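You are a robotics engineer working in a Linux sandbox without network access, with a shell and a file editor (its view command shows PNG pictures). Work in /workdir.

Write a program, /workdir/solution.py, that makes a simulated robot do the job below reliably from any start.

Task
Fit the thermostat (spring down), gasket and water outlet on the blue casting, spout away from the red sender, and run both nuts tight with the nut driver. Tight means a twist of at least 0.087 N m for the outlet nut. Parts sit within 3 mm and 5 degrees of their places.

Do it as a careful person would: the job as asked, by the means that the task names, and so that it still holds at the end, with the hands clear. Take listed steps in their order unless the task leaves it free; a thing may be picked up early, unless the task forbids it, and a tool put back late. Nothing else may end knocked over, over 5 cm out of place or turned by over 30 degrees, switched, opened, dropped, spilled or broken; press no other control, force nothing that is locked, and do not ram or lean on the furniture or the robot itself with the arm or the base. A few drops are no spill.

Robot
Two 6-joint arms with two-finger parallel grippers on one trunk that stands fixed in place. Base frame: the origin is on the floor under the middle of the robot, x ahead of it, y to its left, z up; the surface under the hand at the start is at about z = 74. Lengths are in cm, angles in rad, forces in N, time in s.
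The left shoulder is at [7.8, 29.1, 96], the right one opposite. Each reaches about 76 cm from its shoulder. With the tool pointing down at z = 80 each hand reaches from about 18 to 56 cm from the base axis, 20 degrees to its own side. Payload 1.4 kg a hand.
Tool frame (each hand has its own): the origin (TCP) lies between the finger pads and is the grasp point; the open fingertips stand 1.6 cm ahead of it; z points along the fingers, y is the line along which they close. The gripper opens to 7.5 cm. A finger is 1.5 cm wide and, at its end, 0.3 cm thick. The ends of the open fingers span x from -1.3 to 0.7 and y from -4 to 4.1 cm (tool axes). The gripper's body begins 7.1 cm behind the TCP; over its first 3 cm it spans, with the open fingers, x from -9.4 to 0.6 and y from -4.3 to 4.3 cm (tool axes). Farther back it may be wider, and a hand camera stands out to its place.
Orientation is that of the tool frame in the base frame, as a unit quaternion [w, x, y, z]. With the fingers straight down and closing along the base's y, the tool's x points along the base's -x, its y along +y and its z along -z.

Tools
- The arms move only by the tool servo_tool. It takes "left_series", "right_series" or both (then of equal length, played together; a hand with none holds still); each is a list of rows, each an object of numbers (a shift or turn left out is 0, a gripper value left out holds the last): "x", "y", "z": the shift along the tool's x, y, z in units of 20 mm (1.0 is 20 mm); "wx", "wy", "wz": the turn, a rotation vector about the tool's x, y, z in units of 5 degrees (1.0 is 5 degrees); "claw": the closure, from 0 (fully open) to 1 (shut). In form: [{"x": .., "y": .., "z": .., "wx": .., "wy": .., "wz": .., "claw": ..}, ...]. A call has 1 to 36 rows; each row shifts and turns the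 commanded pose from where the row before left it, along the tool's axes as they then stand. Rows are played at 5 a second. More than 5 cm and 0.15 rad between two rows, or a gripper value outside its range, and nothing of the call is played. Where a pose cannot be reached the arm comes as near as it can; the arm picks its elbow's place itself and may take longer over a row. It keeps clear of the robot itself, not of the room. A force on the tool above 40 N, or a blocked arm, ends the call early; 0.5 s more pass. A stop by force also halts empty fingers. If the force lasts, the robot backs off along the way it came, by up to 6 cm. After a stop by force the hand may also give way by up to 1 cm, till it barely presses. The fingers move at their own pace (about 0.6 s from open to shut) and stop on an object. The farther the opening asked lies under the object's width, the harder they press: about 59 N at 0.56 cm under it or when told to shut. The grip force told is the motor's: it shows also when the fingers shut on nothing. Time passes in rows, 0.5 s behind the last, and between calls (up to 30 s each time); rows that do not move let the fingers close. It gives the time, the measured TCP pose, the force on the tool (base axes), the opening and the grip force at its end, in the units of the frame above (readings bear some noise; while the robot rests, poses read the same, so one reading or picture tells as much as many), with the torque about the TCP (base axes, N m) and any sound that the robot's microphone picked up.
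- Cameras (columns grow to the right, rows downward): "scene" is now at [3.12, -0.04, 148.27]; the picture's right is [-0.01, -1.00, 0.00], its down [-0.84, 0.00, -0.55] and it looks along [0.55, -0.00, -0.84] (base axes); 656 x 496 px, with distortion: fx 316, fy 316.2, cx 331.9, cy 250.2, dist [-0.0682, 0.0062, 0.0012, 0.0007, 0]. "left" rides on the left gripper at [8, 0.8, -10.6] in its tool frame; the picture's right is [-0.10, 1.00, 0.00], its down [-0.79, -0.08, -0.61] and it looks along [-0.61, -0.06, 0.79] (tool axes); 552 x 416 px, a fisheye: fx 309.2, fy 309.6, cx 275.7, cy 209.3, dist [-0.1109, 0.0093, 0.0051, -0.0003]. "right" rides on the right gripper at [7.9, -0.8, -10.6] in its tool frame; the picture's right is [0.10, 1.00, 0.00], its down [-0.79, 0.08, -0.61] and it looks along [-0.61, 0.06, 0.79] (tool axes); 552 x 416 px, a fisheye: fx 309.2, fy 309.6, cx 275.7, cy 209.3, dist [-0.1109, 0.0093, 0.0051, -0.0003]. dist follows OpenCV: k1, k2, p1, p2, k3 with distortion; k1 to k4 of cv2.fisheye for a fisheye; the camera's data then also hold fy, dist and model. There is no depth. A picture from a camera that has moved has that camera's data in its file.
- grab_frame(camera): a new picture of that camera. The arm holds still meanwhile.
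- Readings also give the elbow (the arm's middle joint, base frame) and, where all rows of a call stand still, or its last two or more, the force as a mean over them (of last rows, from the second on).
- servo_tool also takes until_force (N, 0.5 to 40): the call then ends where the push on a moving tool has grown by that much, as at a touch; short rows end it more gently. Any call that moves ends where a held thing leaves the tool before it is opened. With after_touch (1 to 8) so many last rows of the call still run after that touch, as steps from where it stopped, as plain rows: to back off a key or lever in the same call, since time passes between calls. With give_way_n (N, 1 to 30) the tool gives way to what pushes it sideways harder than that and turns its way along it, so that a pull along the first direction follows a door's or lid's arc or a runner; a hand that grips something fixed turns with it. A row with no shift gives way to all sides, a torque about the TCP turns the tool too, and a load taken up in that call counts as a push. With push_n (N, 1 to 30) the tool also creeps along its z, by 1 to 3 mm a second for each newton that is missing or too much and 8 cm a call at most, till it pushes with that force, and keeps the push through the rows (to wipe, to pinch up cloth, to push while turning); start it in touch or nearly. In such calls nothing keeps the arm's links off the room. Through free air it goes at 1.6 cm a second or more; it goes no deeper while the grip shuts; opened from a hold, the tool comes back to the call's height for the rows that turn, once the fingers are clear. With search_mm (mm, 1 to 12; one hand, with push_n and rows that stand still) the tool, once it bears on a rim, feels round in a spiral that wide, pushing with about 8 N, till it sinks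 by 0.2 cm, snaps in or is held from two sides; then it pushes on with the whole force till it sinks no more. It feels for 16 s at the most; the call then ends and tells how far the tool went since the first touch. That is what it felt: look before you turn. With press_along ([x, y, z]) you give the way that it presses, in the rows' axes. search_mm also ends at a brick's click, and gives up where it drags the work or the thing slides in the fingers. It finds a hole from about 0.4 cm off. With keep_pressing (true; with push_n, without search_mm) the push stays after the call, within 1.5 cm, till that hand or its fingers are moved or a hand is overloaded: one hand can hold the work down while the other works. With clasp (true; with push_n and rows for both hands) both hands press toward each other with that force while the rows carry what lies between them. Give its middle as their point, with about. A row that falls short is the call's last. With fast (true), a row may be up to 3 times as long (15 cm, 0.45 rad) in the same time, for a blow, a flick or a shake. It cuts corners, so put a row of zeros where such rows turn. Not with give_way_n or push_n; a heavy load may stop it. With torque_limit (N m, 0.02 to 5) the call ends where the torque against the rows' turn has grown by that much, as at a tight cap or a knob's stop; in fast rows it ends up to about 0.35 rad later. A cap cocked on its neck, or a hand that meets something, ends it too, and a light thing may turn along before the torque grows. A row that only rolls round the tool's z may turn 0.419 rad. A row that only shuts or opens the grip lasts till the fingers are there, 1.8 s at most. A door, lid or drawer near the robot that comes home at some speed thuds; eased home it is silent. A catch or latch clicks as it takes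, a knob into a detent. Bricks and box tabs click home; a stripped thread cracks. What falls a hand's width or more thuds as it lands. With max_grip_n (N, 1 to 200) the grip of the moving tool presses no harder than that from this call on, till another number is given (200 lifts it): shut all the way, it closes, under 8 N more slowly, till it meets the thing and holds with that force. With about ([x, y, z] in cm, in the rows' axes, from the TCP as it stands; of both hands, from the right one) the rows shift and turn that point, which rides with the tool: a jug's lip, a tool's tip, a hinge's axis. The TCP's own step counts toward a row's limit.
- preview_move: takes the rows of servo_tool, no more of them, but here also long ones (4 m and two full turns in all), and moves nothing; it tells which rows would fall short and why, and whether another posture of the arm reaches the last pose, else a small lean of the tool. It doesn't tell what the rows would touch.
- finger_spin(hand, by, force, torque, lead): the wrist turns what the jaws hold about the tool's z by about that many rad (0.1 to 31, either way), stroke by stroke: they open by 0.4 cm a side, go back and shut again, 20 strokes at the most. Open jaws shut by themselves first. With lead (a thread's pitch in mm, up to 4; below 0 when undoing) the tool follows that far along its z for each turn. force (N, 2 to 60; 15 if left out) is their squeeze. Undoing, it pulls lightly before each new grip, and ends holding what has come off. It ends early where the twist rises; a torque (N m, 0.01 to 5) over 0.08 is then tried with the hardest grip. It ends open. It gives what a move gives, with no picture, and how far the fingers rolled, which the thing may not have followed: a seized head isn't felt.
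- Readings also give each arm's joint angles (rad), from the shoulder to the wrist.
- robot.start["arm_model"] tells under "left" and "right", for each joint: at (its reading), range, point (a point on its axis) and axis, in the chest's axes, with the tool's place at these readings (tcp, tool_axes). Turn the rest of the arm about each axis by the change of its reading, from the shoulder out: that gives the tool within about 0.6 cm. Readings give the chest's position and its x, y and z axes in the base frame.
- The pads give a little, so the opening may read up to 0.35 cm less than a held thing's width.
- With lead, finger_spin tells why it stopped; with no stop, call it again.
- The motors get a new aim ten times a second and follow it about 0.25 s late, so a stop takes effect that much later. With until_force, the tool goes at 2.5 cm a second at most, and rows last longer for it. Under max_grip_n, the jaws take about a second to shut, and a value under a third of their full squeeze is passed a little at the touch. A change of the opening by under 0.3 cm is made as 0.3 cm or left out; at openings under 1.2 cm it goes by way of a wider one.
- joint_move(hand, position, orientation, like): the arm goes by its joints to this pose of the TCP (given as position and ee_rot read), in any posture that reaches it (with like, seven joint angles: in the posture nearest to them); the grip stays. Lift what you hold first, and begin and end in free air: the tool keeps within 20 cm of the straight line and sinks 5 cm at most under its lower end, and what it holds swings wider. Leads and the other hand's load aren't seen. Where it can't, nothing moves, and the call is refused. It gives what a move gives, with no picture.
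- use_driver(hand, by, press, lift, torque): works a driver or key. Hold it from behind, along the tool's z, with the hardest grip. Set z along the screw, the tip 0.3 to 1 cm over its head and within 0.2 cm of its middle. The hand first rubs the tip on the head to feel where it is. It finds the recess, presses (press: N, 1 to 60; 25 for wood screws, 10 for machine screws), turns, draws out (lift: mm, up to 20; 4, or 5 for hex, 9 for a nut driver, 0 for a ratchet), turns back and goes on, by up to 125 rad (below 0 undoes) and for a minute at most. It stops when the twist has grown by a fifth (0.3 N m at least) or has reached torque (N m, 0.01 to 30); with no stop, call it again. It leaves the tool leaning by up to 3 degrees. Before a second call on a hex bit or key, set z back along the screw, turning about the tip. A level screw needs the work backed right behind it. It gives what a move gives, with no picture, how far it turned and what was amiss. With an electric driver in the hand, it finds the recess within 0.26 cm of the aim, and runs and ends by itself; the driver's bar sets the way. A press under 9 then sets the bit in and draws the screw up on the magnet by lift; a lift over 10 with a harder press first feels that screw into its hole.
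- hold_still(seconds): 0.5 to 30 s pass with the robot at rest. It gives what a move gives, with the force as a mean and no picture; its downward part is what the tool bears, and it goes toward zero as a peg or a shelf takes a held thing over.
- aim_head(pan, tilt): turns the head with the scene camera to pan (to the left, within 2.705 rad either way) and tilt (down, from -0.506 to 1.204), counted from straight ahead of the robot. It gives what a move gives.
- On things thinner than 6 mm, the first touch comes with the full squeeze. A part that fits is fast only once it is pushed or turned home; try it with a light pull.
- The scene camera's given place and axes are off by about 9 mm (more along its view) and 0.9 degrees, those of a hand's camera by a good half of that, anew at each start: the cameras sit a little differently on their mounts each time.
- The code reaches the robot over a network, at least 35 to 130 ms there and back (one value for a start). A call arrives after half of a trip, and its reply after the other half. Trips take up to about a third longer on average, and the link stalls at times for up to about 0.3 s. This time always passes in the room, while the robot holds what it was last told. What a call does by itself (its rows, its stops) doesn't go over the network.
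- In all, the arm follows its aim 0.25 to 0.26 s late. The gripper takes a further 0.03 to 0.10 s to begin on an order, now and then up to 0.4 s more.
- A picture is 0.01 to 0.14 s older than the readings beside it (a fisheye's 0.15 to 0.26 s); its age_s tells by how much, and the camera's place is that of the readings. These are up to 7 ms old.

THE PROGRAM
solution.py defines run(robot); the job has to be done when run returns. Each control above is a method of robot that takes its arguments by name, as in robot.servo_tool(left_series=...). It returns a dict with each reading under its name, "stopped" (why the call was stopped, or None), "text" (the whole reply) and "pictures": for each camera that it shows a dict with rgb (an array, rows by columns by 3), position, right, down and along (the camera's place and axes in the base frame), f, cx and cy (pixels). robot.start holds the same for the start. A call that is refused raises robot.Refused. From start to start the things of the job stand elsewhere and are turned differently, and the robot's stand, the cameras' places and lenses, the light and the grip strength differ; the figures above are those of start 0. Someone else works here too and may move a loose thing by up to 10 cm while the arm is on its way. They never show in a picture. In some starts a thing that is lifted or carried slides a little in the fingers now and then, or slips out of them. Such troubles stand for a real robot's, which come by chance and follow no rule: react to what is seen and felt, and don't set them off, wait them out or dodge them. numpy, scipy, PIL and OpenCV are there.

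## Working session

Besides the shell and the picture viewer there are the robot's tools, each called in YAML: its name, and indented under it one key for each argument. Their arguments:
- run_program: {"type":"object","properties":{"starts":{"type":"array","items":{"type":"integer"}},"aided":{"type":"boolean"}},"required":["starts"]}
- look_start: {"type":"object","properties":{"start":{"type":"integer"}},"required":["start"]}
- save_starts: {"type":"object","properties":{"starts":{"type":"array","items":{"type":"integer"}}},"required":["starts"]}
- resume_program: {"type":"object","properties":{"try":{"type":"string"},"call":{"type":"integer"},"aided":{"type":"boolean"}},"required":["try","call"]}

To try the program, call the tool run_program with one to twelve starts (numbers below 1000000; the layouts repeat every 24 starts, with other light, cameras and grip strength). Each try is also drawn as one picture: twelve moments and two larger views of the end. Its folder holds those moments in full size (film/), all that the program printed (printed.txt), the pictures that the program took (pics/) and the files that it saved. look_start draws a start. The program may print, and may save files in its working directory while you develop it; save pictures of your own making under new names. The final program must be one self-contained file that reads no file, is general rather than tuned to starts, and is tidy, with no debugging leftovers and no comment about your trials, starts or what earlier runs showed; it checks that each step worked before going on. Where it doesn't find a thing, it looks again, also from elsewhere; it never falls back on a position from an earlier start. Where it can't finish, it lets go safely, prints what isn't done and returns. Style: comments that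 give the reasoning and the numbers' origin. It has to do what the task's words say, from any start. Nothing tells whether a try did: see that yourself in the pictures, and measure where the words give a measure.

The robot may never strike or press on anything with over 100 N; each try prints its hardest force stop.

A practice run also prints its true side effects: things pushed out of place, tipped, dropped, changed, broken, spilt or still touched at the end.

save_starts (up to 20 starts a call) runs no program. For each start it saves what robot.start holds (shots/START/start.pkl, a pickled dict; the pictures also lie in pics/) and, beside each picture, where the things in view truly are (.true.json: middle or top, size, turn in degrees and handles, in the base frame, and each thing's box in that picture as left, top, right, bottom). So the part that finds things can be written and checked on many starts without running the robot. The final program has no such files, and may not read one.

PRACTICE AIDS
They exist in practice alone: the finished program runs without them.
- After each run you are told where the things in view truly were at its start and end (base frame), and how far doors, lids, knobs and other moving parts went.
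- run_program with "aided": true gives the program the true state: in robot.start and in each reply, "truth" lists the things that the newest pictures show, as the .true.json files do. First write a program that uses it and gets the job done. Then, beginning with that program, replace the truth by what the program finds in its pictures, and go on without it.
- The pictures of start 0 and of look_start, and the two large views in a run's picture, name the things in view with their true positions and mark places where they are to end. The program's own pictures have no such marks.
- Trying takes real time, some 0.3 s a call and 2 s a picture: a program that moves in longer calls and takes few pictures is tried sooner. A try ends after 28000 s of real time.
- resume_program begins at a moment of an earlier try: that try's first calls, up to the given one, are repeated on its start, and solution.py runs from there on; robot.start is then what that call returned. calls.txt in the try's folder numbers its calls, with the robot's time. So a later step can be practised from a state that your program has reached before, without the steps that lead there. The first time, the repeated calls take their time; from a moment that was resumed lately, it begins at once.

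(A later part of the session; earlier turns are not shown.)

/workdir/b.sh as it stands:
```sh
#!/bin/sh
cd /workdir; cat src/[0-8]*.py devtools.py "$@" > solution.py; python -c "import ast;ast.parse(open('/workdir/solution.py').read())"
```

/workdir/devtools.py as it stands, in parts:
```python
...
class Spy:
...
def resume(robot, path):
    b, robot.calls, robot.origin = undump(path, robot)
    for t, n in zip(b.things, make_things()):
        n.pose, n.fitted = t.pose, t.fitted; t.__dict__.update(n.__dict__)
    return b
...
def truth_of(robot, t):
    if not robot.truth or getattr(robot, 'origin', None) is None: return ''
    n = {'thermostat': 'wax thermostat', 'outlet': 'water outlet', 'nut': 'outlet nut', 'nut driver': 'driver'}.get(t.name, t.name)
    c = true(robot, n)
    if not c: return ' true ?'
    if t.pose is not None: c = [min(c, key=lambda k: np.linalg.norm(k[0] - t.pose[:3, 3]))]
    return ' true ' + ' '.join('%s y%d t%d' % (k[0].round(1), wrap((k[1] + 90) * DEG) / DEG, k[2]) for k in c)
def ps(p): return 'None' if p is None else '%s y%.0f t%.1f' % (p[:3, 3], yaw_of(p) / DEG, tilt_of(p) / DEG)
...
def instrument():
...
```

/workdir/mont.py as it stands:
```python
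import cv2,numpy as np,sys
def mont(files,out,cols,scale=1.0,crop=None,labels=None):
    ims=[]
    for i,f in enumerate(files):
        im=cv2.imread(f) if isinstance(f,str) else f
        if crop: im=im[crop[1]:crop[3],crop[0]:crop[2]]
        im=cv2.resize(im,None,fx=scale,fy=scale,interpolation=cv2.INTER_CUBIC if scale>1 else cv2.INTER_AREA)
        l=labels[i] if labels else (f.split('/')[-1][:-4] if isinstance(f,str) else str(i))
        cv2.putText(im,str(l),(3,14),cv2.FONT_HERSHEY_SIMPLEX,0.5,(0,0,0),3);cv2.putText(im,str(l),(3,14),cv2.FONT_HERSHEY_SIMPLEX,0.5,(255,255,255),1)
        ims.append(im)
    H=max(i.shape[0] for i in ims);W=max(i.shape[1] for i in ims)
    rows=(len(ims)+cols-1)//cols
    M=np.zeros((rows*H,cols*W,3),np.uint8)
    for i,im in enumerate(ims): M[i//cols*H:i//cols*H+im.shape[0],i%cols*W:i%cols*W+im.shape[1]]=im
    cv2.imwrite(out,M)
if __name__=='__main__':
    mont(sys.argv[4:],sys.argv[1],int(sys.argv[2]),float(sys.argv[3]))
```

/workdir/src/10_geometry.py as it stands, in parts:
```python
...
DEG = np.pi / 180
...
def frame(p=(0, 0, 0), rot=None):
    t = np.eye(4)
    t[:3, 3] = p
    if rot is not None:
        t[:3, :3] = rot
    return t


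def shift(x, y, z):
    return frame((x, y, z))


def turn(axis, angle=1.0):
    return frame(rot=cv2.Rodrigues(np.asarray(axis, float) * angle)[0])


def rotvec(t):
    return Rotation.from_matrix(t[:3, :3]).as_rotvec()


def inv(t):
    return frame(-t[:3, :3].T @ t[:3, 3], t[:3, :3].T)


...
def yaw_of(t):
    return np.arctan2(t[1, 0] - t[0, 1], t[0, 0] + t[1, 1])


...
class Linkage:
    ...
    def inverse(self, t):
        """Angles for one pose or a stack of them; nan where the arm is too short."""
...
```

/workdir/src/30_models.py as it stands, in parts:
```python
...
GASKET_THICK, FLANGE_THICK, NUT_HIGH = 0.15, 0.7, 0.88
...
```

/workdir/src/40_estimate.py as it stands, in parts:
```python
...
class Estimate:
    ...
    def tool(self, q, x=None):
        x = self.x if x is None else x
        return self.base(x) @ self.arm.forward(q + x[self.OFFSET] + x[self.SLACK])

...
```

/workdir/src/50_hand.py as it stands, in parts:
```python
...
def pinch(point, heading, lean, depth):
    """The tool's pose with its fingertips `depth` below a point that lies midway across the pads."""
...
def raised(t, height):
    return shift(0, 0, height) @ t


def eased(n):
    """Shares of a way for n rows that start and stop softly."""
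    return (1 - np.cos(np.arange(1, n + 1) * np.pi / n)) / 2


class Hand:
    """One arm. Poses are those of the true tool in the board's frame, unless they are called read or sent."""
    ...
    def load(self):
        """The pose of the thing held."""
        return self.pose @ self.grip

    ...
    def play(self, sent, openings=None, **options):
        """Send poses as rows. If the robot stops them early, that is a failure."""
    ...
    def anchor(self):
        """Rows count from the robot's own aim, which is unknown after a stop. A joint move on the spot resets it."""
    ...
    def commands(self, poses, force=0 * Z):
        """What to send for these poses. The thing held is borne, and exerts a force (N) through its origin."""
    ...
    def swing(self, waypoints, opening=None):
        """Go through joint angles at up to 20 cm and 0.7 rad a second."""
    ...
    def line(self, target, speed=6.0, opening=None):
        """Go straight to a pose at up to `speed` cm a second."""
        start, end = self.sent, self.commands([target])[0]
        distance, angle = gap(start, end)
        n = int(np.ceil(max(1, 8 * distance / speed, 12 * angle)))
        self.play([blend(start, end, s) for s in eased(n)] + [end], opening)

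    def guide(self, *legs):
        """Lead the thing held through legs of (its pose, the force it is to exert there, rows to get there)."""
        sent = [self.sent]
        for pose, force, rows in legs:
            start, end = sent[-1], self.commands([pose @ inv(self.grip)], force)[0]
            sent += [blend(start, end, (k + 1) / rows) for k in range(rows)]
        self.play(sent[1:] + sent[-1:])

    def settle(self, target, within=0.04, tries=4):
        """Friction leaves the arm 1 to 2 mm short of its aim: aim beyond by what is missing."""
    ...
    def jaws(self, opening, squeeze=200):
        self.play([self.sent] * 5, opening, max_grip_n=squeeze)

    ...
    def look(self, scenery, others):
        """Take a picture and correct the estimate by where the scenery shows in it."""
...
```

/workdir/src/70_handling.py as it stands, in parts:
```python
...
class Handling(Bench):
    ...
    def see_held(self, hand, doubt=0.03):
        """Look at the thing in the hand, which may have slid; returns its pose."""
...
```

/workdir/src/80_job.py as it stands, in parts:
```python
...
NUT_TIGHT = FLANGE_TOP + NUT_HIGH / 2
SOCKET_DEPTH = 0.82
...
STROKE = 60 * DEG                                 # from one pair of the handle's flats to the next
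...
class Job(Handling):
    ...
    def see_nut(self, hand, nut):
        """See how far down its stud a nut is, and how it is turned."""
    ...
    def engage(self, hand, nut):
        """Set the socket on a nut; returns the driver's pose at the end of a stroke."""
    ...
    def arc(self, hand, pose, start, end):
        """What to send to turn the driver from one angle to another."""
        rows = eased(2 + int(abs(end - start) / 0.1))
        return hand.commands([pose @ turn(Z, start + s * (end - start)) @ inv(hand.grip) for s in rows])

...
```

View /workdir/runs/025_start2/film.png

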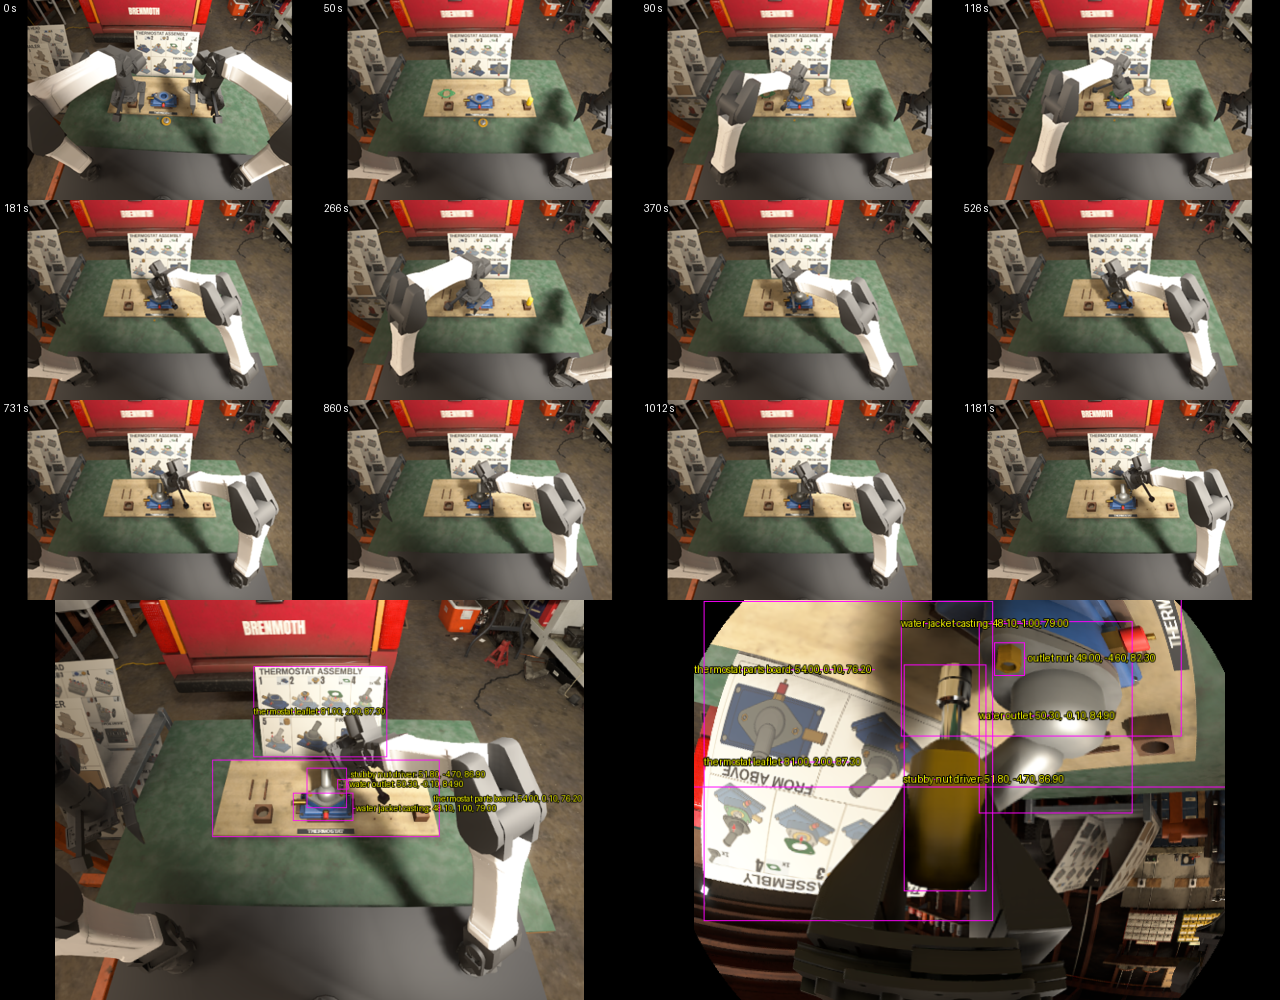

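```bash
cd /workdir && ls runs/025_start2/ | tr '\n' ' '; sed -n '360,378p' runs/025_start2/calls.txt | tr '\n' ';'; ls runs/025_start2/pics | grep png | tr '\n' ' '; python - <<'EOF'
from mont import mont
import glob,cv2
fs=sorted(glob.glob('runs/025_start2/pics/*right.png'))
mont([cv2.imread(f)[::-1,::-1] for f in fs[5:15]][:9],'v/m.png',3,0.9,labels=[f[-13:] for f in fs[5:15]])
EOF
```

```text
calls.txt ck_5.pkl ck_6.pkl ck_driven0.pkl ck_driven1.pkl film film.png log.txt o_166_spot_nutdriver.png o_176_held_nutdriver.png o_178_held_nutdriver.png o_180_held_nutdriver.png o_184_held_nutdriver.png o_270_held_nutdriver.png o_271_check_nut.png o_273_held_nutdriver.png o_275_held_nutdriver.png o_279_held_nutdriver.png o_376_held_nutdriver.png o_378_held_nutdriver.png o_380_held_nutdriver.png o_387_held_nutdriver.png o_389_held_nutdriver.png o_396_held_nutdriver.png o_398_held_nutdriver.png pics printed.txt solution.py 360 1054.0 s servo_tool;361 1060.4 s servo_tool;362 1062.4 s servo_tool;363 1068.8 s servo_tool;364 1070.7 s servo_tool;365 1072.5 s servo_tool;366 1073.7 s servo_tool;367 1073.7 s grab_frame;368 1076.3 s servo_tool;369 1078.1 s servo_tool;370 1081.3 s servo_tool;371 1084.5 s servo_tool;372 1087.7 s servo_tool;373 1092.8 s servo_tool;374 1094.6 s servo_tool;375 1098.4 s servo_tool;376 1098.4 s grab_frame;377 1100.2 s servo_tool;378 1100.2 s grab_frame;196_right.png 198_right.png 200_right.png 209_right.png 211_right.png 213_right.png 218_right.png 305_right.png 316_right.png 317_right.png 319_right.png 321_right.png 325_right.png 421_right.png 430_right.png 432_right.png 434_right.png 442_right.png 444_right.png 451_right.png 453_right.png 
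```

View /workdir/v/m.png

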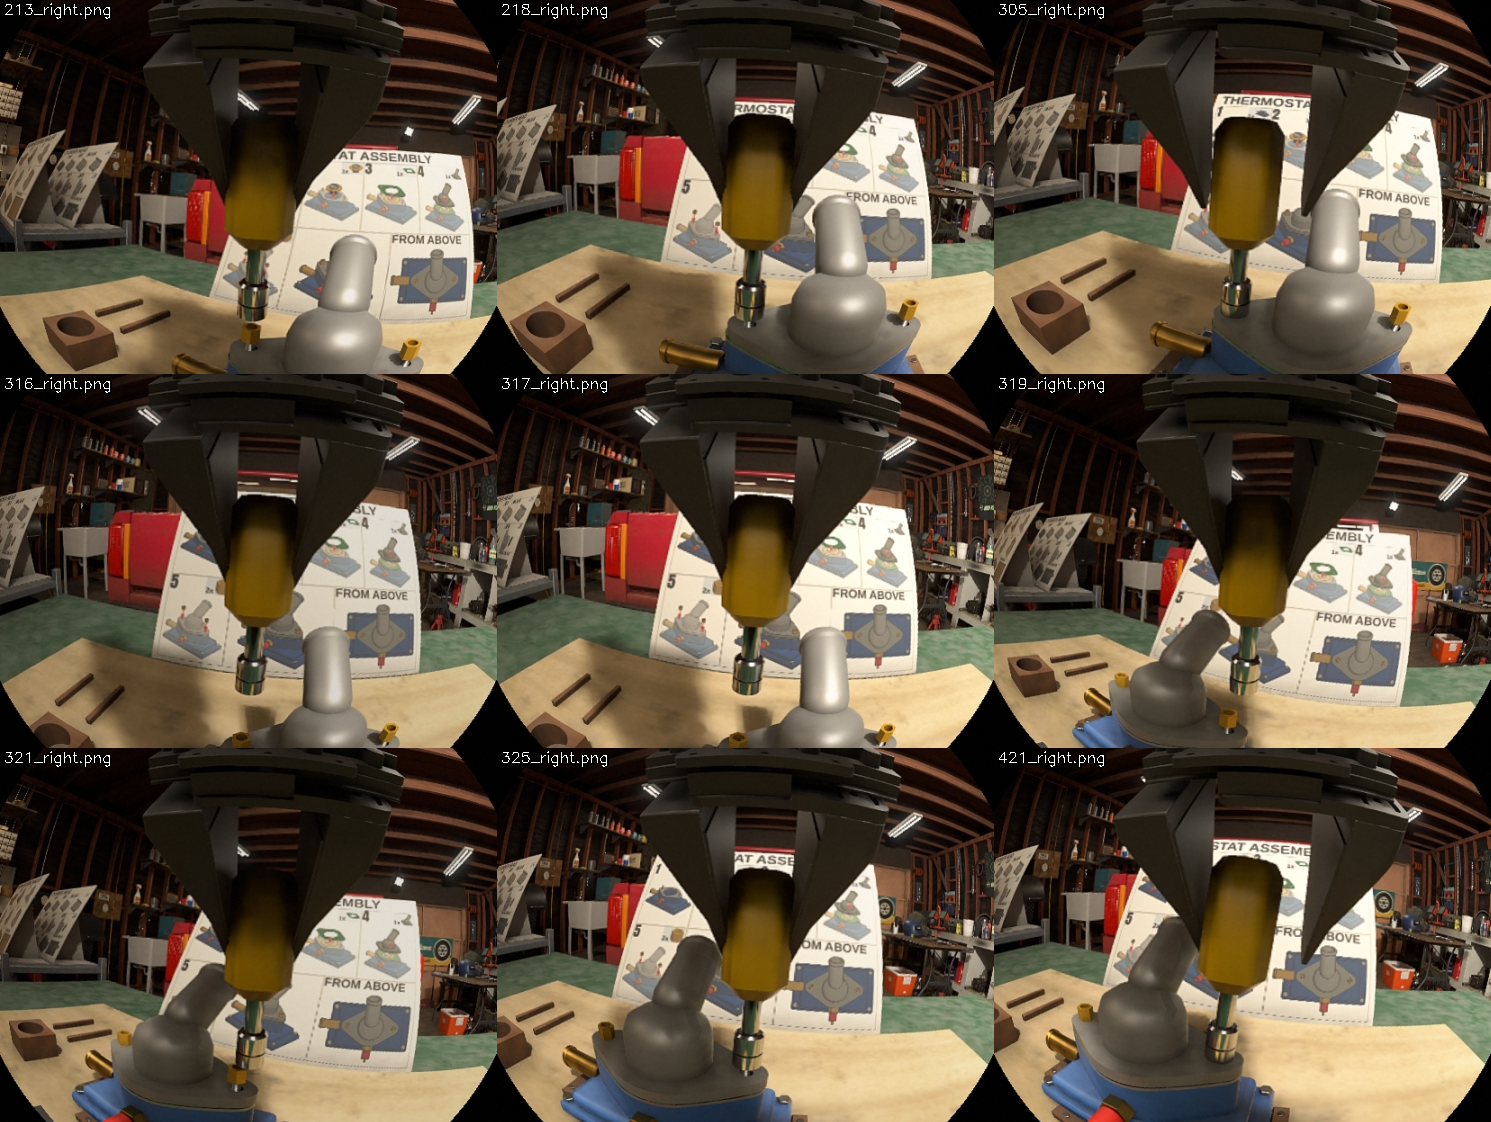

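```bash
cd /workdir && cat > x.py <<'EOF'
def run(robot):
    robot = Spy(robot); instrument()
    job = resume(robot, '/workdir/runs/025_start2/ck_driven1.pkl'); hand = job.hands[1]; nut = job.nuts[1]; driver = job.driver
    def say(tag, look=False):
        if look: job.look(hand)
        job.driver.pose = hand.load
        print(tag, ps(hand.load), 'sent', ps(hand.estimate.tool(hand.arm.inverse(hand.sent)) @ hand.grip), 'F', hand.force, 'T', hand.torque, hand.opening, truth_of(robot, driver) if look else '')
    say('tight', True)
    p0 = hand.load
    for a in (0, 3, 6, 9, 12, 15):
        hand.play(hand.commands([p0 @ turn(Z, a * DEG) @ inv(hand.grip)]) * 3); say(f'back {a}')
    say('', True); print(truth_of(robot, nut))
    hand.jaws(5.6); say('open', True)
    hand.jaws(0); say('shut', True)
    hand.held = driver; p0 = hand.load
    for f in (0, 2, 4):
        hand.guide((p0, f * Z, 4)); say(f'pull {f}')
    say('', True)
EOF
./b.sh x.py
```

```text
(no output)
```

resume_program:
  try: "025_start2"
  call: 364
  aided: true

```text
start 2: the program ran to its end; ended at 1089 s after 16 calls; force stops 0; side effects: th driver is still touched; picture: runs/026_start2/film.png
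truly, at the start (base frame, cm): brass wax thermostat middle [35.2, -0.1, 75.8], turned 169.0 degrees; outlet gasket middle [56.0, 24.0, 76.4], turned -90.0 degrees; water outlet middle [59.9, -16.4, 79.2], turned -99.0 degrees; outlet nut middle [37.6, 5.0, 74.4], turned 54.0 degrees; outlet nut middle [40.8, -15.0, 75.9], turned 28.0 degrees; stubby nut driver middle [46.0, -27.0, 80.4], turned -90.0 degrees; water jacket casting middle [48.7, 3.0, 79.0], turned -90.0 degrees; thermostat parts board middle [54.5, 2.0, 76.2], turned -90.0 degrees
truly, at the end (base frame, cm): outlet gasket middle [49.7, 2.1, 81.1], turned -90.0 degrees; water outlet middle [50.9, 1.9, 84.9], turned -90.0 degrees; outlet nut middle [49.6, 6.6, 82.3], turned -18.0 degrees; outlet nut middle [49.6, -2.6, 82.3], turned 48.0 degrees; stubby nut driver middle [49.8, -2.9, 86.9], turned -72.0 degrees; water jacket casting middle [48.7, 3.0, 79.0], turned -90.0 degrees; thermostat parts board middle [54.5, 2.0, 76.2], turned -90.0 degrees; thermostat leaflet middle [81.0, 2.0, 87.3], turned -90.0 degrees
tight [-0.49 -4.55 -0.08] y3 t1.7 sent [-0.23 -4.33  0.9 ] y1 t0.1 F [-8.7 -2.2  7.1] T [0.06 0.39 0.51] 2.7  true [ 0.1 -4.6  5.8] y2 t1
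back 0 [-0.32 -4.65 -0.31] y4 t2.5 sent [-0.47 -4.57 -0.08] y3 t1.7 F [-9.7  4.4 16.2] T [-0.2   0.32  0.12] 2.7 
back 3 [-0.13 -4.59 -0.32] y6 t2.5 sent [-0.47 -4.56 -0.08] y6 t1.7 F [-12.6  -1.1  16.4] T [-0.01  0.4   0.02] 2.7 
back 6 [-0.06 -4.58 -0.32] y8 t2.8 sent [-0.47 -4.56 -0.08] y9 t1.7 F [-9.8  2.3 16.7] T [-0.11  0.33 -0.24] 2.7 
back 9 [-0.03 -4.61 -0.28] y11 t2.6 sent [-0.47 -4.56 -0.08] y12 t1.7 F [-7.6  3.4 15.9] T [-0.08  0.31 -0.27] 2.7 
back 12 [ 0.02 -4.63 -0.28] y14 t2.5 sent [-0.47 -4.56 -0.08] y15 t1.7 F [-7.8  3.2 14.7] T [-0.15  0.27 -0.26] 2.7 
back 15 [ 0.   -4.64 -0.3 ] y17 t2.8 sent [-0.47 -4.56 -0.08] y18 t1.7 F [-12.   -1.3  15.3] T [-0.12  0.24 -0.2 ] 2.7 
 [-0.16 -4.48 -0.1 ] y17 t3.0 sent [-0.55 -4.41  0.1 ] y18 t1.7 F [-12.   -1.3  15.3] T [-0.12  0.24 -0.2 ] 2.7  true [ 0.3 -4.7  5.9] y17 t3
 true [ 0.1 -4.6  1.3] y135 t0
open [ 0.13 -5.7  -0.94] y17 t1.6 sent [-0.52 -4.61 -0.08] y18 t1.7 F [-1.1 -0.1  2.9] T [ 0.08  0.12 -0.01] 5.59  true [ 0.1 -4.6  5.8] y17 t0
shut [-0.11 -4.6  -0.94] y18 t2.8 sent [-0.56 -4.51 -0.09] y18 t1.8 F [-5.7 -1.1  0.7] T [0.15 0.02 0.01] 2.72  true [ 0.2 -4.9  5.9] y17 t4
pull 0 [ 0.15 -4.56 -1.16] y18 t4.2 sent [ 0.21 -4.42 -0.65] y18 t2.8 F [-11.6   0.9  13.3] T [-0.34  0.18 -0.16] 2.7 
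pull 2 [ 0.2  -4.44 -1.1 ] y18 t4.6 sent [ 0.7  -4.08 -0.15] y18 t3.2 F [-6.1  2.  11.3] T [-0.09  0.29  0.04] 2.7 
pull 4 [ 0.26 -4.41 -1.06] y18 t4.5 sent [ 1.2  -3.76  0.37] y18 t4.1 F [-11.5  -1.4   7.9] T [-0.02  0.16  0.05] 2.7 
 [ 0.05 -4.31 -0.98] y19 t4.7 sent [ 1.08 -3.65  0.41] y18 t4.1 F [-11.5  -1.4   7.9] T [-0.02  0.16  0.05] 2.7  true [ 0.3 -4.9  5.9] y18 t5
```

```bash
cd /workdir && cat > x.py <<'EOF'
def run(robot):
    robot = Spy(robot)
    h = Hand(robot, 'right'); Hand(robot, 'left').swing([Hand(robot, 'left').rest])
    grasp = pinch([0, 0, 7.4], 0, 46 * DEG, 2.0)
    P = lambda a, z=0: shift(47, -3, 88 + z) @ turn(Z, a * DEG) @ grasp
    h.swing([h.arm.inverse(P(0))])
    def say(tag): print(tag, (h.read - h.sent)[:3, 3], (rotvec(h.read @ inv(h.sent)) / DEG).round(1))
    def cycle(claw):
        back = [h.sent] * 3 + [P(60 * s) for s in eased(12)]; ahead = back[-1:] * 5 + [P(60 - 30 * s) for s in eased(7)]
        h.play(back + ahead, [4.6] * (len(back) + 1) + [2.7] * (len(ahead) - 1) if claw else None)
        h.play([P(30 - 30 * s) for s in eased(7)])
    for claw in (0, 1):
        for i in range(9):
            cycle(claw)
            if i % 4 == 0: say(f'claw{claw} {i}')
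    print(h.reply['text'][-300:])
    for k in range(2):
        t = robot.t; h.anchor(); say('anchored %.1f' % (robot.t - t))
        cycle(1); say('after')
    print(h.reply['right_joint angles'], h.q)
EOF
./b.sh x.py
```

```text
(no output)
```

run_program:
  starts: [2]
  aided: true

```text
start 2: the program ran to its end; ended at 174 s after 44 calls; force stops 0; side effects: none; picture: runs/027_start2/film.png
truly, at the start (base frame, cm): brass wax thermostat middle [35.2, -0.1, 75.8], turned 169.0 degrees; outlet gasket middle [56.0, 24.0, 76.4], turned -90.0 degrees; water outlet middle [59.9, -16.4, 79.2], turned -99.0 degrees; outlet nut middle [37.6, 5.0, 74.4], turned 54.0 degrees; outlet nut middle [40.8, -15.0, 75.9], turned 28.0 degrees; stubby nut driver middle [46.0, -27.0, 80.4], turned -90.0 degrees; water jacket casting middle [48.7, 3.0, 79.0], turned -90.0 degrees; thermostat parts board middle [54.5, 2.0, 76.2], turned -90.0 degrees
truly, at the end (base frame, cm): brass wax thermostat middle [35.2, -0.1, 75.8], turned 169.0 degrees; outlet gasket middle [56.0, 24.0, 76.4], turned -90.0 degrees; water outlet middle [59.9, -16.4, 79.2], turned -99.0 degrees; outlet nut middle [37.6, 5.0, 74.4], turned 54.0 degrees; outlet nut middle [40.8, -15.0, 75.9], turned 28.0 degrees; water jacket casting middle [48.7, 3.0, 79.0], turned -90.0 degrees; thermostat parts board middle [54.5, 2.0, 76.2], turned -90.0 degrees; stubby nut driver middle [46.0, -27.0, 80.4], turned -90.0 degrees; thermostat leaflet middle [81.0, 2.0, 87.3], turned -90.0 degrees
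claw0 0 [0.02 0.09 0.03] [0.1 0.1 0.3]
claw0 4 [0.03 0.09 0.07] [ 0.5 -0.2  0.5]
claw0 8 [-0.02  0.1   0.05] [ 0.5 -0.2  0.3]
claw1 0 [-0.08  0.11  0.05] [ 0.5 -0.2  0.7]
claw1 4 [0.04 0.12 0.08] [ 0.3 -0.1  0.6]
claw1 8 [0.1  0.11 0.14] [ 0.6 -0.1  0.7]
1
right_joint angles: [0.696, 0.405, 0.0, 1.592, 0.463, 2.037, 0.518]
right_elbow: [15.5, -22.0, 120.31]
right joints allow a turn about the tool's z of: [1.571, -2.618]
chest position: [-0.0, -0.0, 95.99]
chest axes: [[1.0, 0.0, 0.0], [0.0, 1.0, 0.0], [0.0, 0.0, 1.0]]
head pan, tilt: [0.047, 1.011]
anchored 0.7 [0.   0.01 0.01] [-0.  -0.   0.1]
after [0.05 0.1  0.12] [ 0.4 -0.1  0.4]
anchored 0.8 [0.   0.   0.01] [-0.  -0.   0.1]
after [0.01 0.06 0.14] [ 0.2 -0.2  0.2]
[0.7, 0.407, 0.0, 1.588, 0.471, 2.049, 0.525] [ 0.7   0.41  0.02 -1.1  -0.48 -0.53]
```

```bash
cd /workdir && cat > x.py <<'EOF'
def run(robot):
    robot = Spy(robot); instrument()
    job = resume(robot, '/workdir/runs/025_start2/ck_driven1.pkl'); hand = job.hands[1]; nut = job.nuts[1]; driver = job.driver
    def say(tag, look=False):
        if look: job.look(hand)
        job.driver.pose = hand.load
        print(tag, ps(hand.load), 'r-s', (hand.read - hand.sent)[:3, 3], (rotvec(hand.read @ inv(hand.sent)) / DEG).round(1), 'F', hand.force, 'T', hand.torque, hand.opening, truth_of(robot, driver) if look else '')
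    hand.anchor(); say('anchored')
    hand.jaws(5.6); say('open', True)
    end = shift(0, -4.6, 0.9) @ turn(Z, 2 * DEG)
    hand.line(end @ inv(hand.grip)); say('aimed')
    for i in range(4):
        back = [hand.sent] * 3 + job.arc(hand, end, 0, STROKE)
        hand.play(back, 5.6); say('back')
        hand.play(back[-1:] * 5, 0, max_grip_n=200); say('shut')
        hand.play(back[-1:] * 3, 5.6); say('open')
        hand.play(job.arc(hand, end, STROKE, 0)); say('ahead')
    hand.jaws(0); say('shut', True)
    hand.held = driver; p0 = hand.load
    for f in (0, 2, 4):
        hand.guide((p0, f * Z, 4)); say(f'pull {f}')
    say('', True)
EOF
./b.sh x.py
```

```text
(no output)
```

resume_program:
  try: "025_start2"
  call: 364
  aided: true

```text
start 2: the program ran to its end; ended at 1122 s after 26 calls; force stops 0; side effects: th driver is still touched; picture: runs/028_start2/film.png
truly, at the start (base frame, cm): brass wax thermostat middle [35.2, -0.1, 75.8], turned 169.0 degrees; outlet gasket middle [56.0, 24.0, 76.4], turned -90.0 degrees; water outlet middle [59.9, -16.4, 79.2], turned -99.0 degrees; outlet nut middle [37.6, 5.0, 74.4], turned 54.0 degrees; outlet nut middle [40.8, -15.0, 75.9], turned 28.0 degrees; stubby nut driver middle [46.0, -27.0, 80.4], turned -90.0 degrees; water jacket casting middle [48.7, 3.0, 79.0], turned -90.0 degrees; thermostat parts board middle [54.5, 2.0, 76.2], turned -90.0 degrees
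truly, at the end (base frame, cm): outlet gasket middle [49.7, 2.1, 81.1], turned -90.0 degrees; water outlet middle [50.9, 1.9, 84.9], turned -90.0 degrees; outlet nut middle [49.6, 6.6, 82.3], turned -18.0 degrees; outlet nut middle [49.6, -2.6, 82.3], turned 37.0 degrees; stubby nut driver middle [49.6, -2.7, 87.1], turned -85.0 degrees; water jacket casting middle [48.7, 3.0, 79.0], turned -90.0 degrees; thermostat parts board middle [54.5, 2.0, 76.2], turned -90.0 degrees; thermostat leaflet middle [81.0, 2.0, 87.3], turned -90.0 degrees
] F [-6.8 -2.9 -1.1] T [ 0.04 -0.06 -0.09] 5.59 
shut [ 0.21 -4.66  1.01] y62 t0.3 r-s [0.11 0.01 0.09] [-0.1 -0.3 -0.2] F [-5.8 -1.1  0.3] T [-0.01 -0.08  0.04] 2.72 
open [ 0.2  -4.64  1.04] y62 t0.2 r-s [0.11 0.02 0.12] [ 0.  -0.3 -0.1] F [ 0.2  0.3 -0.6] T [-0.04  0.    0.03] 5.63 
ahead [ 0.06 -4.58  1.05] y2 t0.1 r-s [0.05 0.01 0.15] [0.1 0.  0.4] F [0.3 0.  0.6] T [-0.01 -0.01  0.05] 5.63 
back [ 0.17 -4.63  1.04] y61 t0.3 r-s [ 0.13 -0.04  0.14] [ 0.1 -0.3 -0.6] F [-3.1 -1.6 -0.2] T [-0.01 -0.04 -0.1 ] 5.63 
shut [ 0.17 -4.6   1.05] y62 t0.3 r-s [ 0.13 -0.    0.15] [ 0.1 -0.3 -0.1] F [3.  1.1 2.4] T [-0.1   0.12 -0.02] 2.7 
open [ 0.13 -4.66  1.03] y62 t0.1 r-s [ 0.11 -0.05  0.13] [-0.1 -0.1 -0.1] F [-3.9 -1.5  1.4] T [ 0.   -0.05 -0.01] 5.61 
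ahead [ 0.13 -4.56  1.03] y2 t0.5 r-s [ 0.09 -0.01  0.12] [ 0.4 -0.3  0.4] F [-4.5 -3.8 -0.6] T [ 0.08 -0.07  0.06] 5.61 
back [ 0.09 -4.65  1.  ] y61 t0.2 r-s [ 0.07 -0.06  0.1 ] [ 0.1 -0.2 -0.5] F [-6.8 -2.2 -0.5] T [ 0.05 -0.08 -0.05] 5.61 
shut [ 0.23 -4.69  1.02] y62 t0.6 r-s [ 0.16 -0.09  0.12] [ 0.1 -0.6 -0.1] F [1.  0.1 0.1] T [-0.02  0.   -0.04] 2.7 
open [ 0.21 -4.68  1.01] y62 t0.6 r-s [ 0.14 -0.07  0.11] [-0.1 -0.6 -0.1] F [1.4 0.8 0.6] T [ 0.02 -0.03  0.01] 5.59 
ahead [ 0.08 -4.48  0.97] y2 t0.2 r-s [0.07 0.1  0.07] [ 0.2 -0.1  0.3] F [-6.7 -7.2 -0.7] T [ 0.1  -0.03  0.09] 5.59 
back [ 0.23 -4.64  0.98] y61 t0.3 r-s [ 0.2  -0.05  0.08] [ 0.1 -0.3 -0.7] F [-6.8 -4.6 -0.4] T [-0.01 -0.02 -0.04] 5.59 
shut [ 0.22 -4.64  1.02] y62 t0.4 r-s [ 0.18 -0.05  0.12] [ 0.1 -0.4 -0.4] F [2.7 1.8 1.6] T [-0.06  0.04 -0.06] 2.7 
open [ 0.21 -4.65  1.03] y62 t0.2 r-s [ 0.2  -0.06  0.13] [ 0.1 -0.1 -0.3] F [-6.7 -1.7 -0.3] T [ 0.   -0.07 -0.02] 5.61 
ahead [ 0.18 -4.52  1.01] y3 t0.5 r-s [0.15 0.02 0.11] [ 0.5 -0.2  0.5] F [-4.  -3.  -0.2] T [ 0.03 -0.05  0.08] 5.61 
shut [ 0.07 -4.59  1.1 ] y2 t0.4 r-s [0.   0.12 0.18] [ 0.3 -0.3  0.3] F [-1.7 -1.6  0.2] T [0.01 0.03 0.04] 2.72  true [ 0.1 -4.7  5.9] y4 t1
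pull 0 [ 0.26 -4.7   1.16] y2 t0.7 r-s [-0.04 -0.26 -0.2 ] [-0.1  0.4 -0. ] F [ 1.5  0.8 -2.3] T [ 0.02 -0.08 -0.03] 2.72 
pull 2 [ 0.27 -4.64  1.29] y2 t0.8 r-s [-0.39 -0.41 -0.52] [-0.8  1.2  0.1] F [-3.2 -1.8 -3.9] T [ 0.    0.01 -0.05] 2.72 
pull 4 [ 0.31 -4.65  1.44] y2 t0.9 r-s [-0.7  -0.6  -0.83] [-1.6  2.1  0.2] F [ 3.5  3.1 -0.8] T [-0.08  0.16 -0.04] 2.72 
 [ 0.08 -4.6   1.35] y2 t0.7 r-s [-0.77 -0.59 -0.79] [-1.5  2.1  0.3] F [ 3.5  3.1 -0.8] T [-0.08  0.16 -0.04] 2.72  true [ 0.1 -4.7  6.1] y4 t1
```

```bash
cd /workdir && cat > x.py <<'EOF'
def run(robot):
    robot = Spy(robot); instrument()
    job = resume(robot, '/workdir/runs/025_start2/ck_driven1.pkl'); hand = job.hands[1]; nut = job.nuts[1]; driver = job.driver
    grasp = inv(hand.grip)
    def off(kind, regrip, squeeze):
        hand.anchor()
        yaw = yaw_of(hand.load)
        nut.pose = shift(0, -4.6, NUT_TIGHT) @ turn(Z, yaw + 2 * DEG)
        driver.pose = raised(nut.pose, NUT_HIGH / 2 - SOCKET_DEPTH)
        if regrip:
            hand.held = None; hand.jaws(5.6); hand.line(driver.pose @ grasp); hand.settle(driver.pose @ grasp); hand.jaws(0, squeeze)
            hand.grip = inv(hand.pose) @ driver.pose; hand.grip[1, 3] = inv(grasp)[1, 3]
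        hand.held = driver; start = hand.load; zs = []
        for n in range(4):
            here = frame([*start[:2, 3], hand.load[2, 3]], start[:3, :3])
            if kind == 'twist': legs = [(raised(here, .06 * k) @ turn(Z, (2 + n) * DEG * (-1) ** (k + 1)), 3 * Z, 2) for k in range(1, 9)]
            else: legs = [(raised(here, .04 * k) @ turn([np.cos(k * .9), np.sin(k * .9), 0], (1.5 + .5 * n) * DEG) @ turn(Z, (2 + n) * DEG * (-1) ** (k // 2)), 3 * Z, 1) for k in range(1, 17)]
            hand.guide(*legs); zs.append(round(hand.load[2, 3] - start[2, 3], 2))
            if zs[-1] > .85: break
        print(kind, regrip, squeeze, zs, ps(hand.load), hand.force)
        if zs[-1] < .85: return False
        hand.jaws(0); hand.line(raised(driver.pose, 3) @ inv(hand.grip)); job.see_held(hand, .1); job.see_nut(hand, nut)
        return True
    for s in [('twist', 1, 200), ('twist', 0, 200), ('cone', 1, 200), ('cone', 0, 200), ('twist', 1, 10), ('cone', 1, 10)]:
        if not off(*s):
            if not off('cone', 1, 10): return
        job.engage(hand, nut); p = shift(0, -4.6, .9) @ turn(Z, yaw_of(hand.load)); hand.held = None
        hand.play(job.arc(hand, p, 0, 25 * DEG) + job.arc(hand, p, 25 * DEG, 10 * DEG)); print('   torque', hand.torque[2])
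EOF
./b.sh x.py
```

```text
(no output)
```

resume_program:
  try: "025_start2"
  call: 364
  aided: true

```text
start 2: the program ran to its end; ended at 1323 s after 140 calls; force stops 0; side effects: th driver is still touched; picture: runs/029_start2/film.png
truly, at the start (base frame, cm): brass wax thermostat middle [35.2, -0.1, 75.8], turned 169.0 degrees; outlet gasket middle [56.0, 24.0, 76.4], turned -90.0 degrees; water outlet middle [59.9, -16.4, 79.2], turned -99.0 degrees; outlet nut middle [37.6, 5.0, 74.4], turned 54.0 degrees; outlet nut middle [40.8, -15.0, 75.9], turned 28.0 degrees; stubby nut driver middle [46.0, -27.0, 80.4], turned -90.0 degrees; water jacket casting middle [48.7, 3.0, 79.0], turned -90.0 degrees; thermostat parts board middle [54.5, 2.0, 76.2], turned -90.0 degrees
truly, at the end (base frame, cm): outlet gasket middle [49.6, 2.1, 81.1], turned -90.0 degrees; water outlet middle [50.9, 1.9, 84.9], turned -90.0 degrees; outlet nut middle [49.6, 6.6, 82.3], turned -18.0 degrees; stubby nut driver middle [49.5, -2.6, 87.0], turned -77.0 degrees; water jacket casting middle [48.7, 3.0, 79.0], turned -90.0 degrees; thermostat parts board middle [54.5, 2.0, 76.2], turned -90.0 degrees; thermostat leaflet middle [81.0, 2.0, 87.3], turned -90.0 degrees
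twist 1 200 [np.float64(1.43)] [ 0.75 -3.88  2.34] y3 t2.2 [-5.3 -4.9 -1.3]
   torque 0.46
twist 0 200 [np.float64(0.88)] [ 0.19 -4.23  1.81] y61 t1.6 [ 3.8  0.3 -0.8]
   torque 0.32
cone 1 200 [np.float64(1.47)] [ 0.86 -4.21  2.38] y70 t1.6 [-2.8 -1.6 -1.9]
   torque 0.46
cone 0 200 [np.float64(1.49)] [ 1.02 -3.98  2.41] y69 t2.4 [-6.6 -3.  -1.4]
   torque 0.4
twist 1 10 [np.float64(1.02)] [ 0.52 -4.13  1.93] y68 t1.4 [6.1 2.  0.1]
   torque 0.33
cone 1 10 [np.float64(1.54)] [ 0.8  -4.09  2.45] y13 t0.7 [-5.  -3.1 -1.3]
   torque 0.34
```

```bash
cd /workdir; cut -c1-180 runs/029_start2/log.txt | grep -v "look jump" | head -60
```

```text
[376]   held [-0.02 -4.43  3.8 ] y5 t0.4 m 0.76 0.91 dg [ 0.14 -0.01 -0.  ] F [ 1.   0.3 -2.7]  true [ 0.  -4.5  8.7] y4 t0
[377]  see_nut [ 0.   -4.6   1.34] y63 t0.0  true [ 0.1 -4.6  1.3] y127 t0
[379]   held [-0.15 -4.67  3.08] y63 t9.6 m 0.71 0.70 dg [-0.01 -0.01  0.01] F [-5.8 -0.6 -2. ]  true [-0.5 -5.5  7.9] y62 t10
[381]   held [-0.09 -4.78  3.  ] y63 t9.5 m 0.68 0.68 dg [ 0. -0.  0.] F [-1.2  0.5  1.1]  true [-0.4 -5.6  7.8] y62 t10
[385]   held [-0.   -4.52  1.05] y51 t0.3 m 0.78 0.77 dg [-0.06  0.01  0.01] F [3.5 1.2 5.4]  true [ 0.  -4.6  5.9] y50 t1
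[385]  hook_in True
[391]   held [-0.05 -4.49  3.97] y64 t0.8 m 0.78 0.79 dg [-0.03 -0.04 -0.  ] F [ 2.3  1.2 -0.8]  true [-0.1 -4.6  8.9] y63 t1
[392]  see_nut [ 0.   -4.6   1.39] y5 t0.0  true [ 0.1 -4.6  1.3] y126 t0
[394]   held [-0.15 -5.03  2.61] y65 t8.5 m 0.65 0.66 dg [-0.    0.03 -0.01] F [ 4.8  2.8 -1.8]  true [-0.4 -5.8  7.5] y65 t9
[396]   held [-0.16 -5.03  2.6 ] y65 t8.5 m 0.65 0.66 dg [-0.01  0.01 -0.  ] F [ 4.5  2.5 -1.4]  true [-0.4 -5.8  7.5] y65 t9
[400]   held [ 0.59 -4.38  1.77] y50 t1.9 m 0.75 0.78 dg [ 0.   -0.02  0.01] F [-0.5 -1.7  5.8]  true [ 0.5 -4.6  6.7] y50 t2
[400]  hook_in False
[401]  drawn up [ 1.12 -4.11  3.35] y49 t3.2 F [ 5.9  1.6 -1.2]
[403]  see_nut [ 0.   -4.6   1.42] y8 t0.0  true [ 0.1 -4.6  1.3] y126 t0
[405]   held [ 0.03 -4.65  2.65] y68 t8.9 m 0.71 0.72 dg [ 0.   -0.01 -0.  ] F [ 4.7  2.6 -1.2]  true [-0.2 -5.5  7.5] y67 t9
[409]   held [ 0.01 -4.53  1.01] y55 t0.2 m 0.73 0.74 dg [-0.02  0.01 -0.01] F [5.5 1.5 0.9]  true [ 0.  -4.6  5.9] y55 t1
[409]  hook_in True
[422]   held [ 0.2  -4.38  4.08] y69 t1.9 m 0.82 0.80 dg [ 0.05 -0.15  0.19] F [ 4.5  1.5 -0.6]  true [ 0.1 -4.4  9. ] y68 t2
[423]  see_nut [ 0.   -4.6   1.39] y9 t0.0  true [ 0.1 -4.6  1.3] y131 t0
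[425]   held [-0.17 -5.03  2.58] y69 t8.6 m 0.59 0.68 dg [ 0.  0. -0.] F [ 4.9  1.9 -0.7]  true [-0.4 -5.8  7.4] y70 t8
[429]   held [ 0.34 -4.49  1.72] y55 t1.2 m 0.80 0.81 dg [-0.01  0.   -0.01] F [ 1.2 -1.2  9.8]  true [ 0.3 -4.7  6.6] y54 t1
[429]  hook_in False
[430]  drawn up [ 0.73 -4.19  3.18] y53 t2.4 F [ 5.7  2.5 -1.1]
[432]  see_nut [ 0.   -4.6   1.38] y9 t0.0  true [ 0.1 -4.6  1.3] y131 t0
[434]   held [-0.1  -4.68  2.45] y69 t8.6 m 0.72 0.73 dg [ 0. -0.  0.] F [ 3.8  2.1 -1.6]  true [-0.3 -5.4  7.3] y68 t8
[438]   held [ 0.02 -4.54  0.95] y56 t0.3 m 0.78 0.76 dg [-0.01  0.04  0.  ] F [5.9 2.3 0.4]  true [ 0.  -4.6  5.8] y55 t0
[438]  hook_in True
[444]   held [-0.1  -4.48  3.92] y69 t0.6 m 0.79 0.78 dg [-0.04  0.01 -0.01] F [-3.1 -0.5 -2.3]  true [-0.1 -4.5  8.8] y68 t0
[445]  see_nut [ 0.  -4.6  1.4] y9 t0.0  true [ 0.1 -4.6  1.3] y130 t0
[447]   held [-0.12 -5.02  2.6 ] y69 t8.6 m 0.77 0.77 dg [-0.01 -0.01  0.01] F [ 5.1  2.3 -1.6]  true [-0.4 -5.8  7.5] y68 t9
[449]   held [-0.12 -5.02  2.6 ] y69 t8.6 m 0.69 0.67 dg [ 0.   -0.01 -0.  ] F [ 5.2  2.  -2.2]  true [-0.4 -5.8  7.5] y68 t9
[453]   held [ 0.03 -4.53  1.09] y56 t0.7 m 0.72 0.73 dg [ 0.01  0.02 -0.  ] F [-6.5 -3.4 -0.8]  true [ 0.  -4.6  6. ] y57 t1
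[453]  hook_in True
[463]   held [ 0.05 -4.48  3.84] y69 t0.8 m 0.83 0.82 dg [ 0.1  -0.09  0.03] F [-0.3  0.3 -2.7]  true [ 0.1 -4.5  8.7] y70 t1
[464]  see_nut [ 0.   -4.6   1.36] y10 t0.0  true [ 0.  -4.6  1.3] y132 t0
[466]   held [-0.12 -4.96  2.86] y11 t8.5 m 0.41 0.55 dg [-0.02  0.01 -0.01] F [2.3 0.1 1.8]  true [-0.7 -5.1  7.7] y11 t9
[468]   held [-0.27 -4.59  2.83] y11 t8.7 m 0.50 0.52 dg [-0.01 -0.    0.01] F [1.3 0.9 1.9]  true [-0.9 -4.8  7.6] y11 t9
[472]   held [ 0.   -4.56  1.12] y-3 t0.6 m 0.77 0.81 dg [ 0.01  0.01 -0.01] F [ 0.5 -0.5  4.8]  true [ 0.  -4.6  6. ] y-2 t1
[472]  hook_in True
[485]   held [-0.06 -4.63  3.93] y11 t1.6 m 0.74 0.82 dg [-0.1  -0.03  0.07] F [ 5.9  3.2 -0.2]  true [ 0.1 -4.6  8.8] y11 t2
[486]  see_nut [ 0.   -4.6   1.37] y16 t0.0  true [ 0.  -4.6  1.3] y134 t0
[488]   held [-0.45 -4.79  2.79] y16 t8.4 m 0.50 0.63 dg [-0.08 -0.01  0.03] F [ 3.2  2.  -0.9]  true [-1.  -5.   7.6] y17 t8
[490]   held [-0.3  -4.64  2.71] y16 t8.8 m 0.55 0.67 dg [ 0.04  0.01 -0.03] F [3.  1.9 0. ]  true [-0.9 -4.9  7.5] y17 t9
[494]   held [ 0.62 -4.3   1.77] y1 t2.1 m 0.52 0.53 dg [ 0.01 -0.01 -0.01] F [-0.4 -0.1  7.2]  true [ 0.5 -4.4  6.7] y2 t3
[494]  hook_in False
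[495]  drawn up [ 0.98 -3.89  3.65] y-0 t3.6 F [ 0.6 -1.  -0.3]
[497]  see_nut [ 0.   -4.6   1.34] y14 t0.0  true [ 0.  -4.6  1.3] y134 t0
[499]   held [-0.14 -4.66  2.59] y14 t8.6 m 0.60 0.59 dg [-0.    0.01  0.  ] F [ 5.2  3.5 -2.2]  true [-0.8 -4.9  7.4] y15 t9
[503]   held [-0.02 -4.55  1.03] y0 t0.5 m 0.54 0.55 dg [ 0.    0.   -0.01] F [2.3 1.8 4.1]  true [ 0.  -4.6  5.9] y2 t1
[503]  hook_in True
```

```bash
cd /workdir && python mont.py v/m.png 3 0.9 runs/025_start2/o_166_spot_nutdriver.png runs/025_start2/o_176_held_nutdriver.png runs/025_start2/o_180_held_nutdriver.png runs/029_start2/o_466_held_nutdriver.png runs/029_start2/o_494_held_nutdriver.png runs/024_start13/o_061_held_gasket.png
```

```text
(no output)
```

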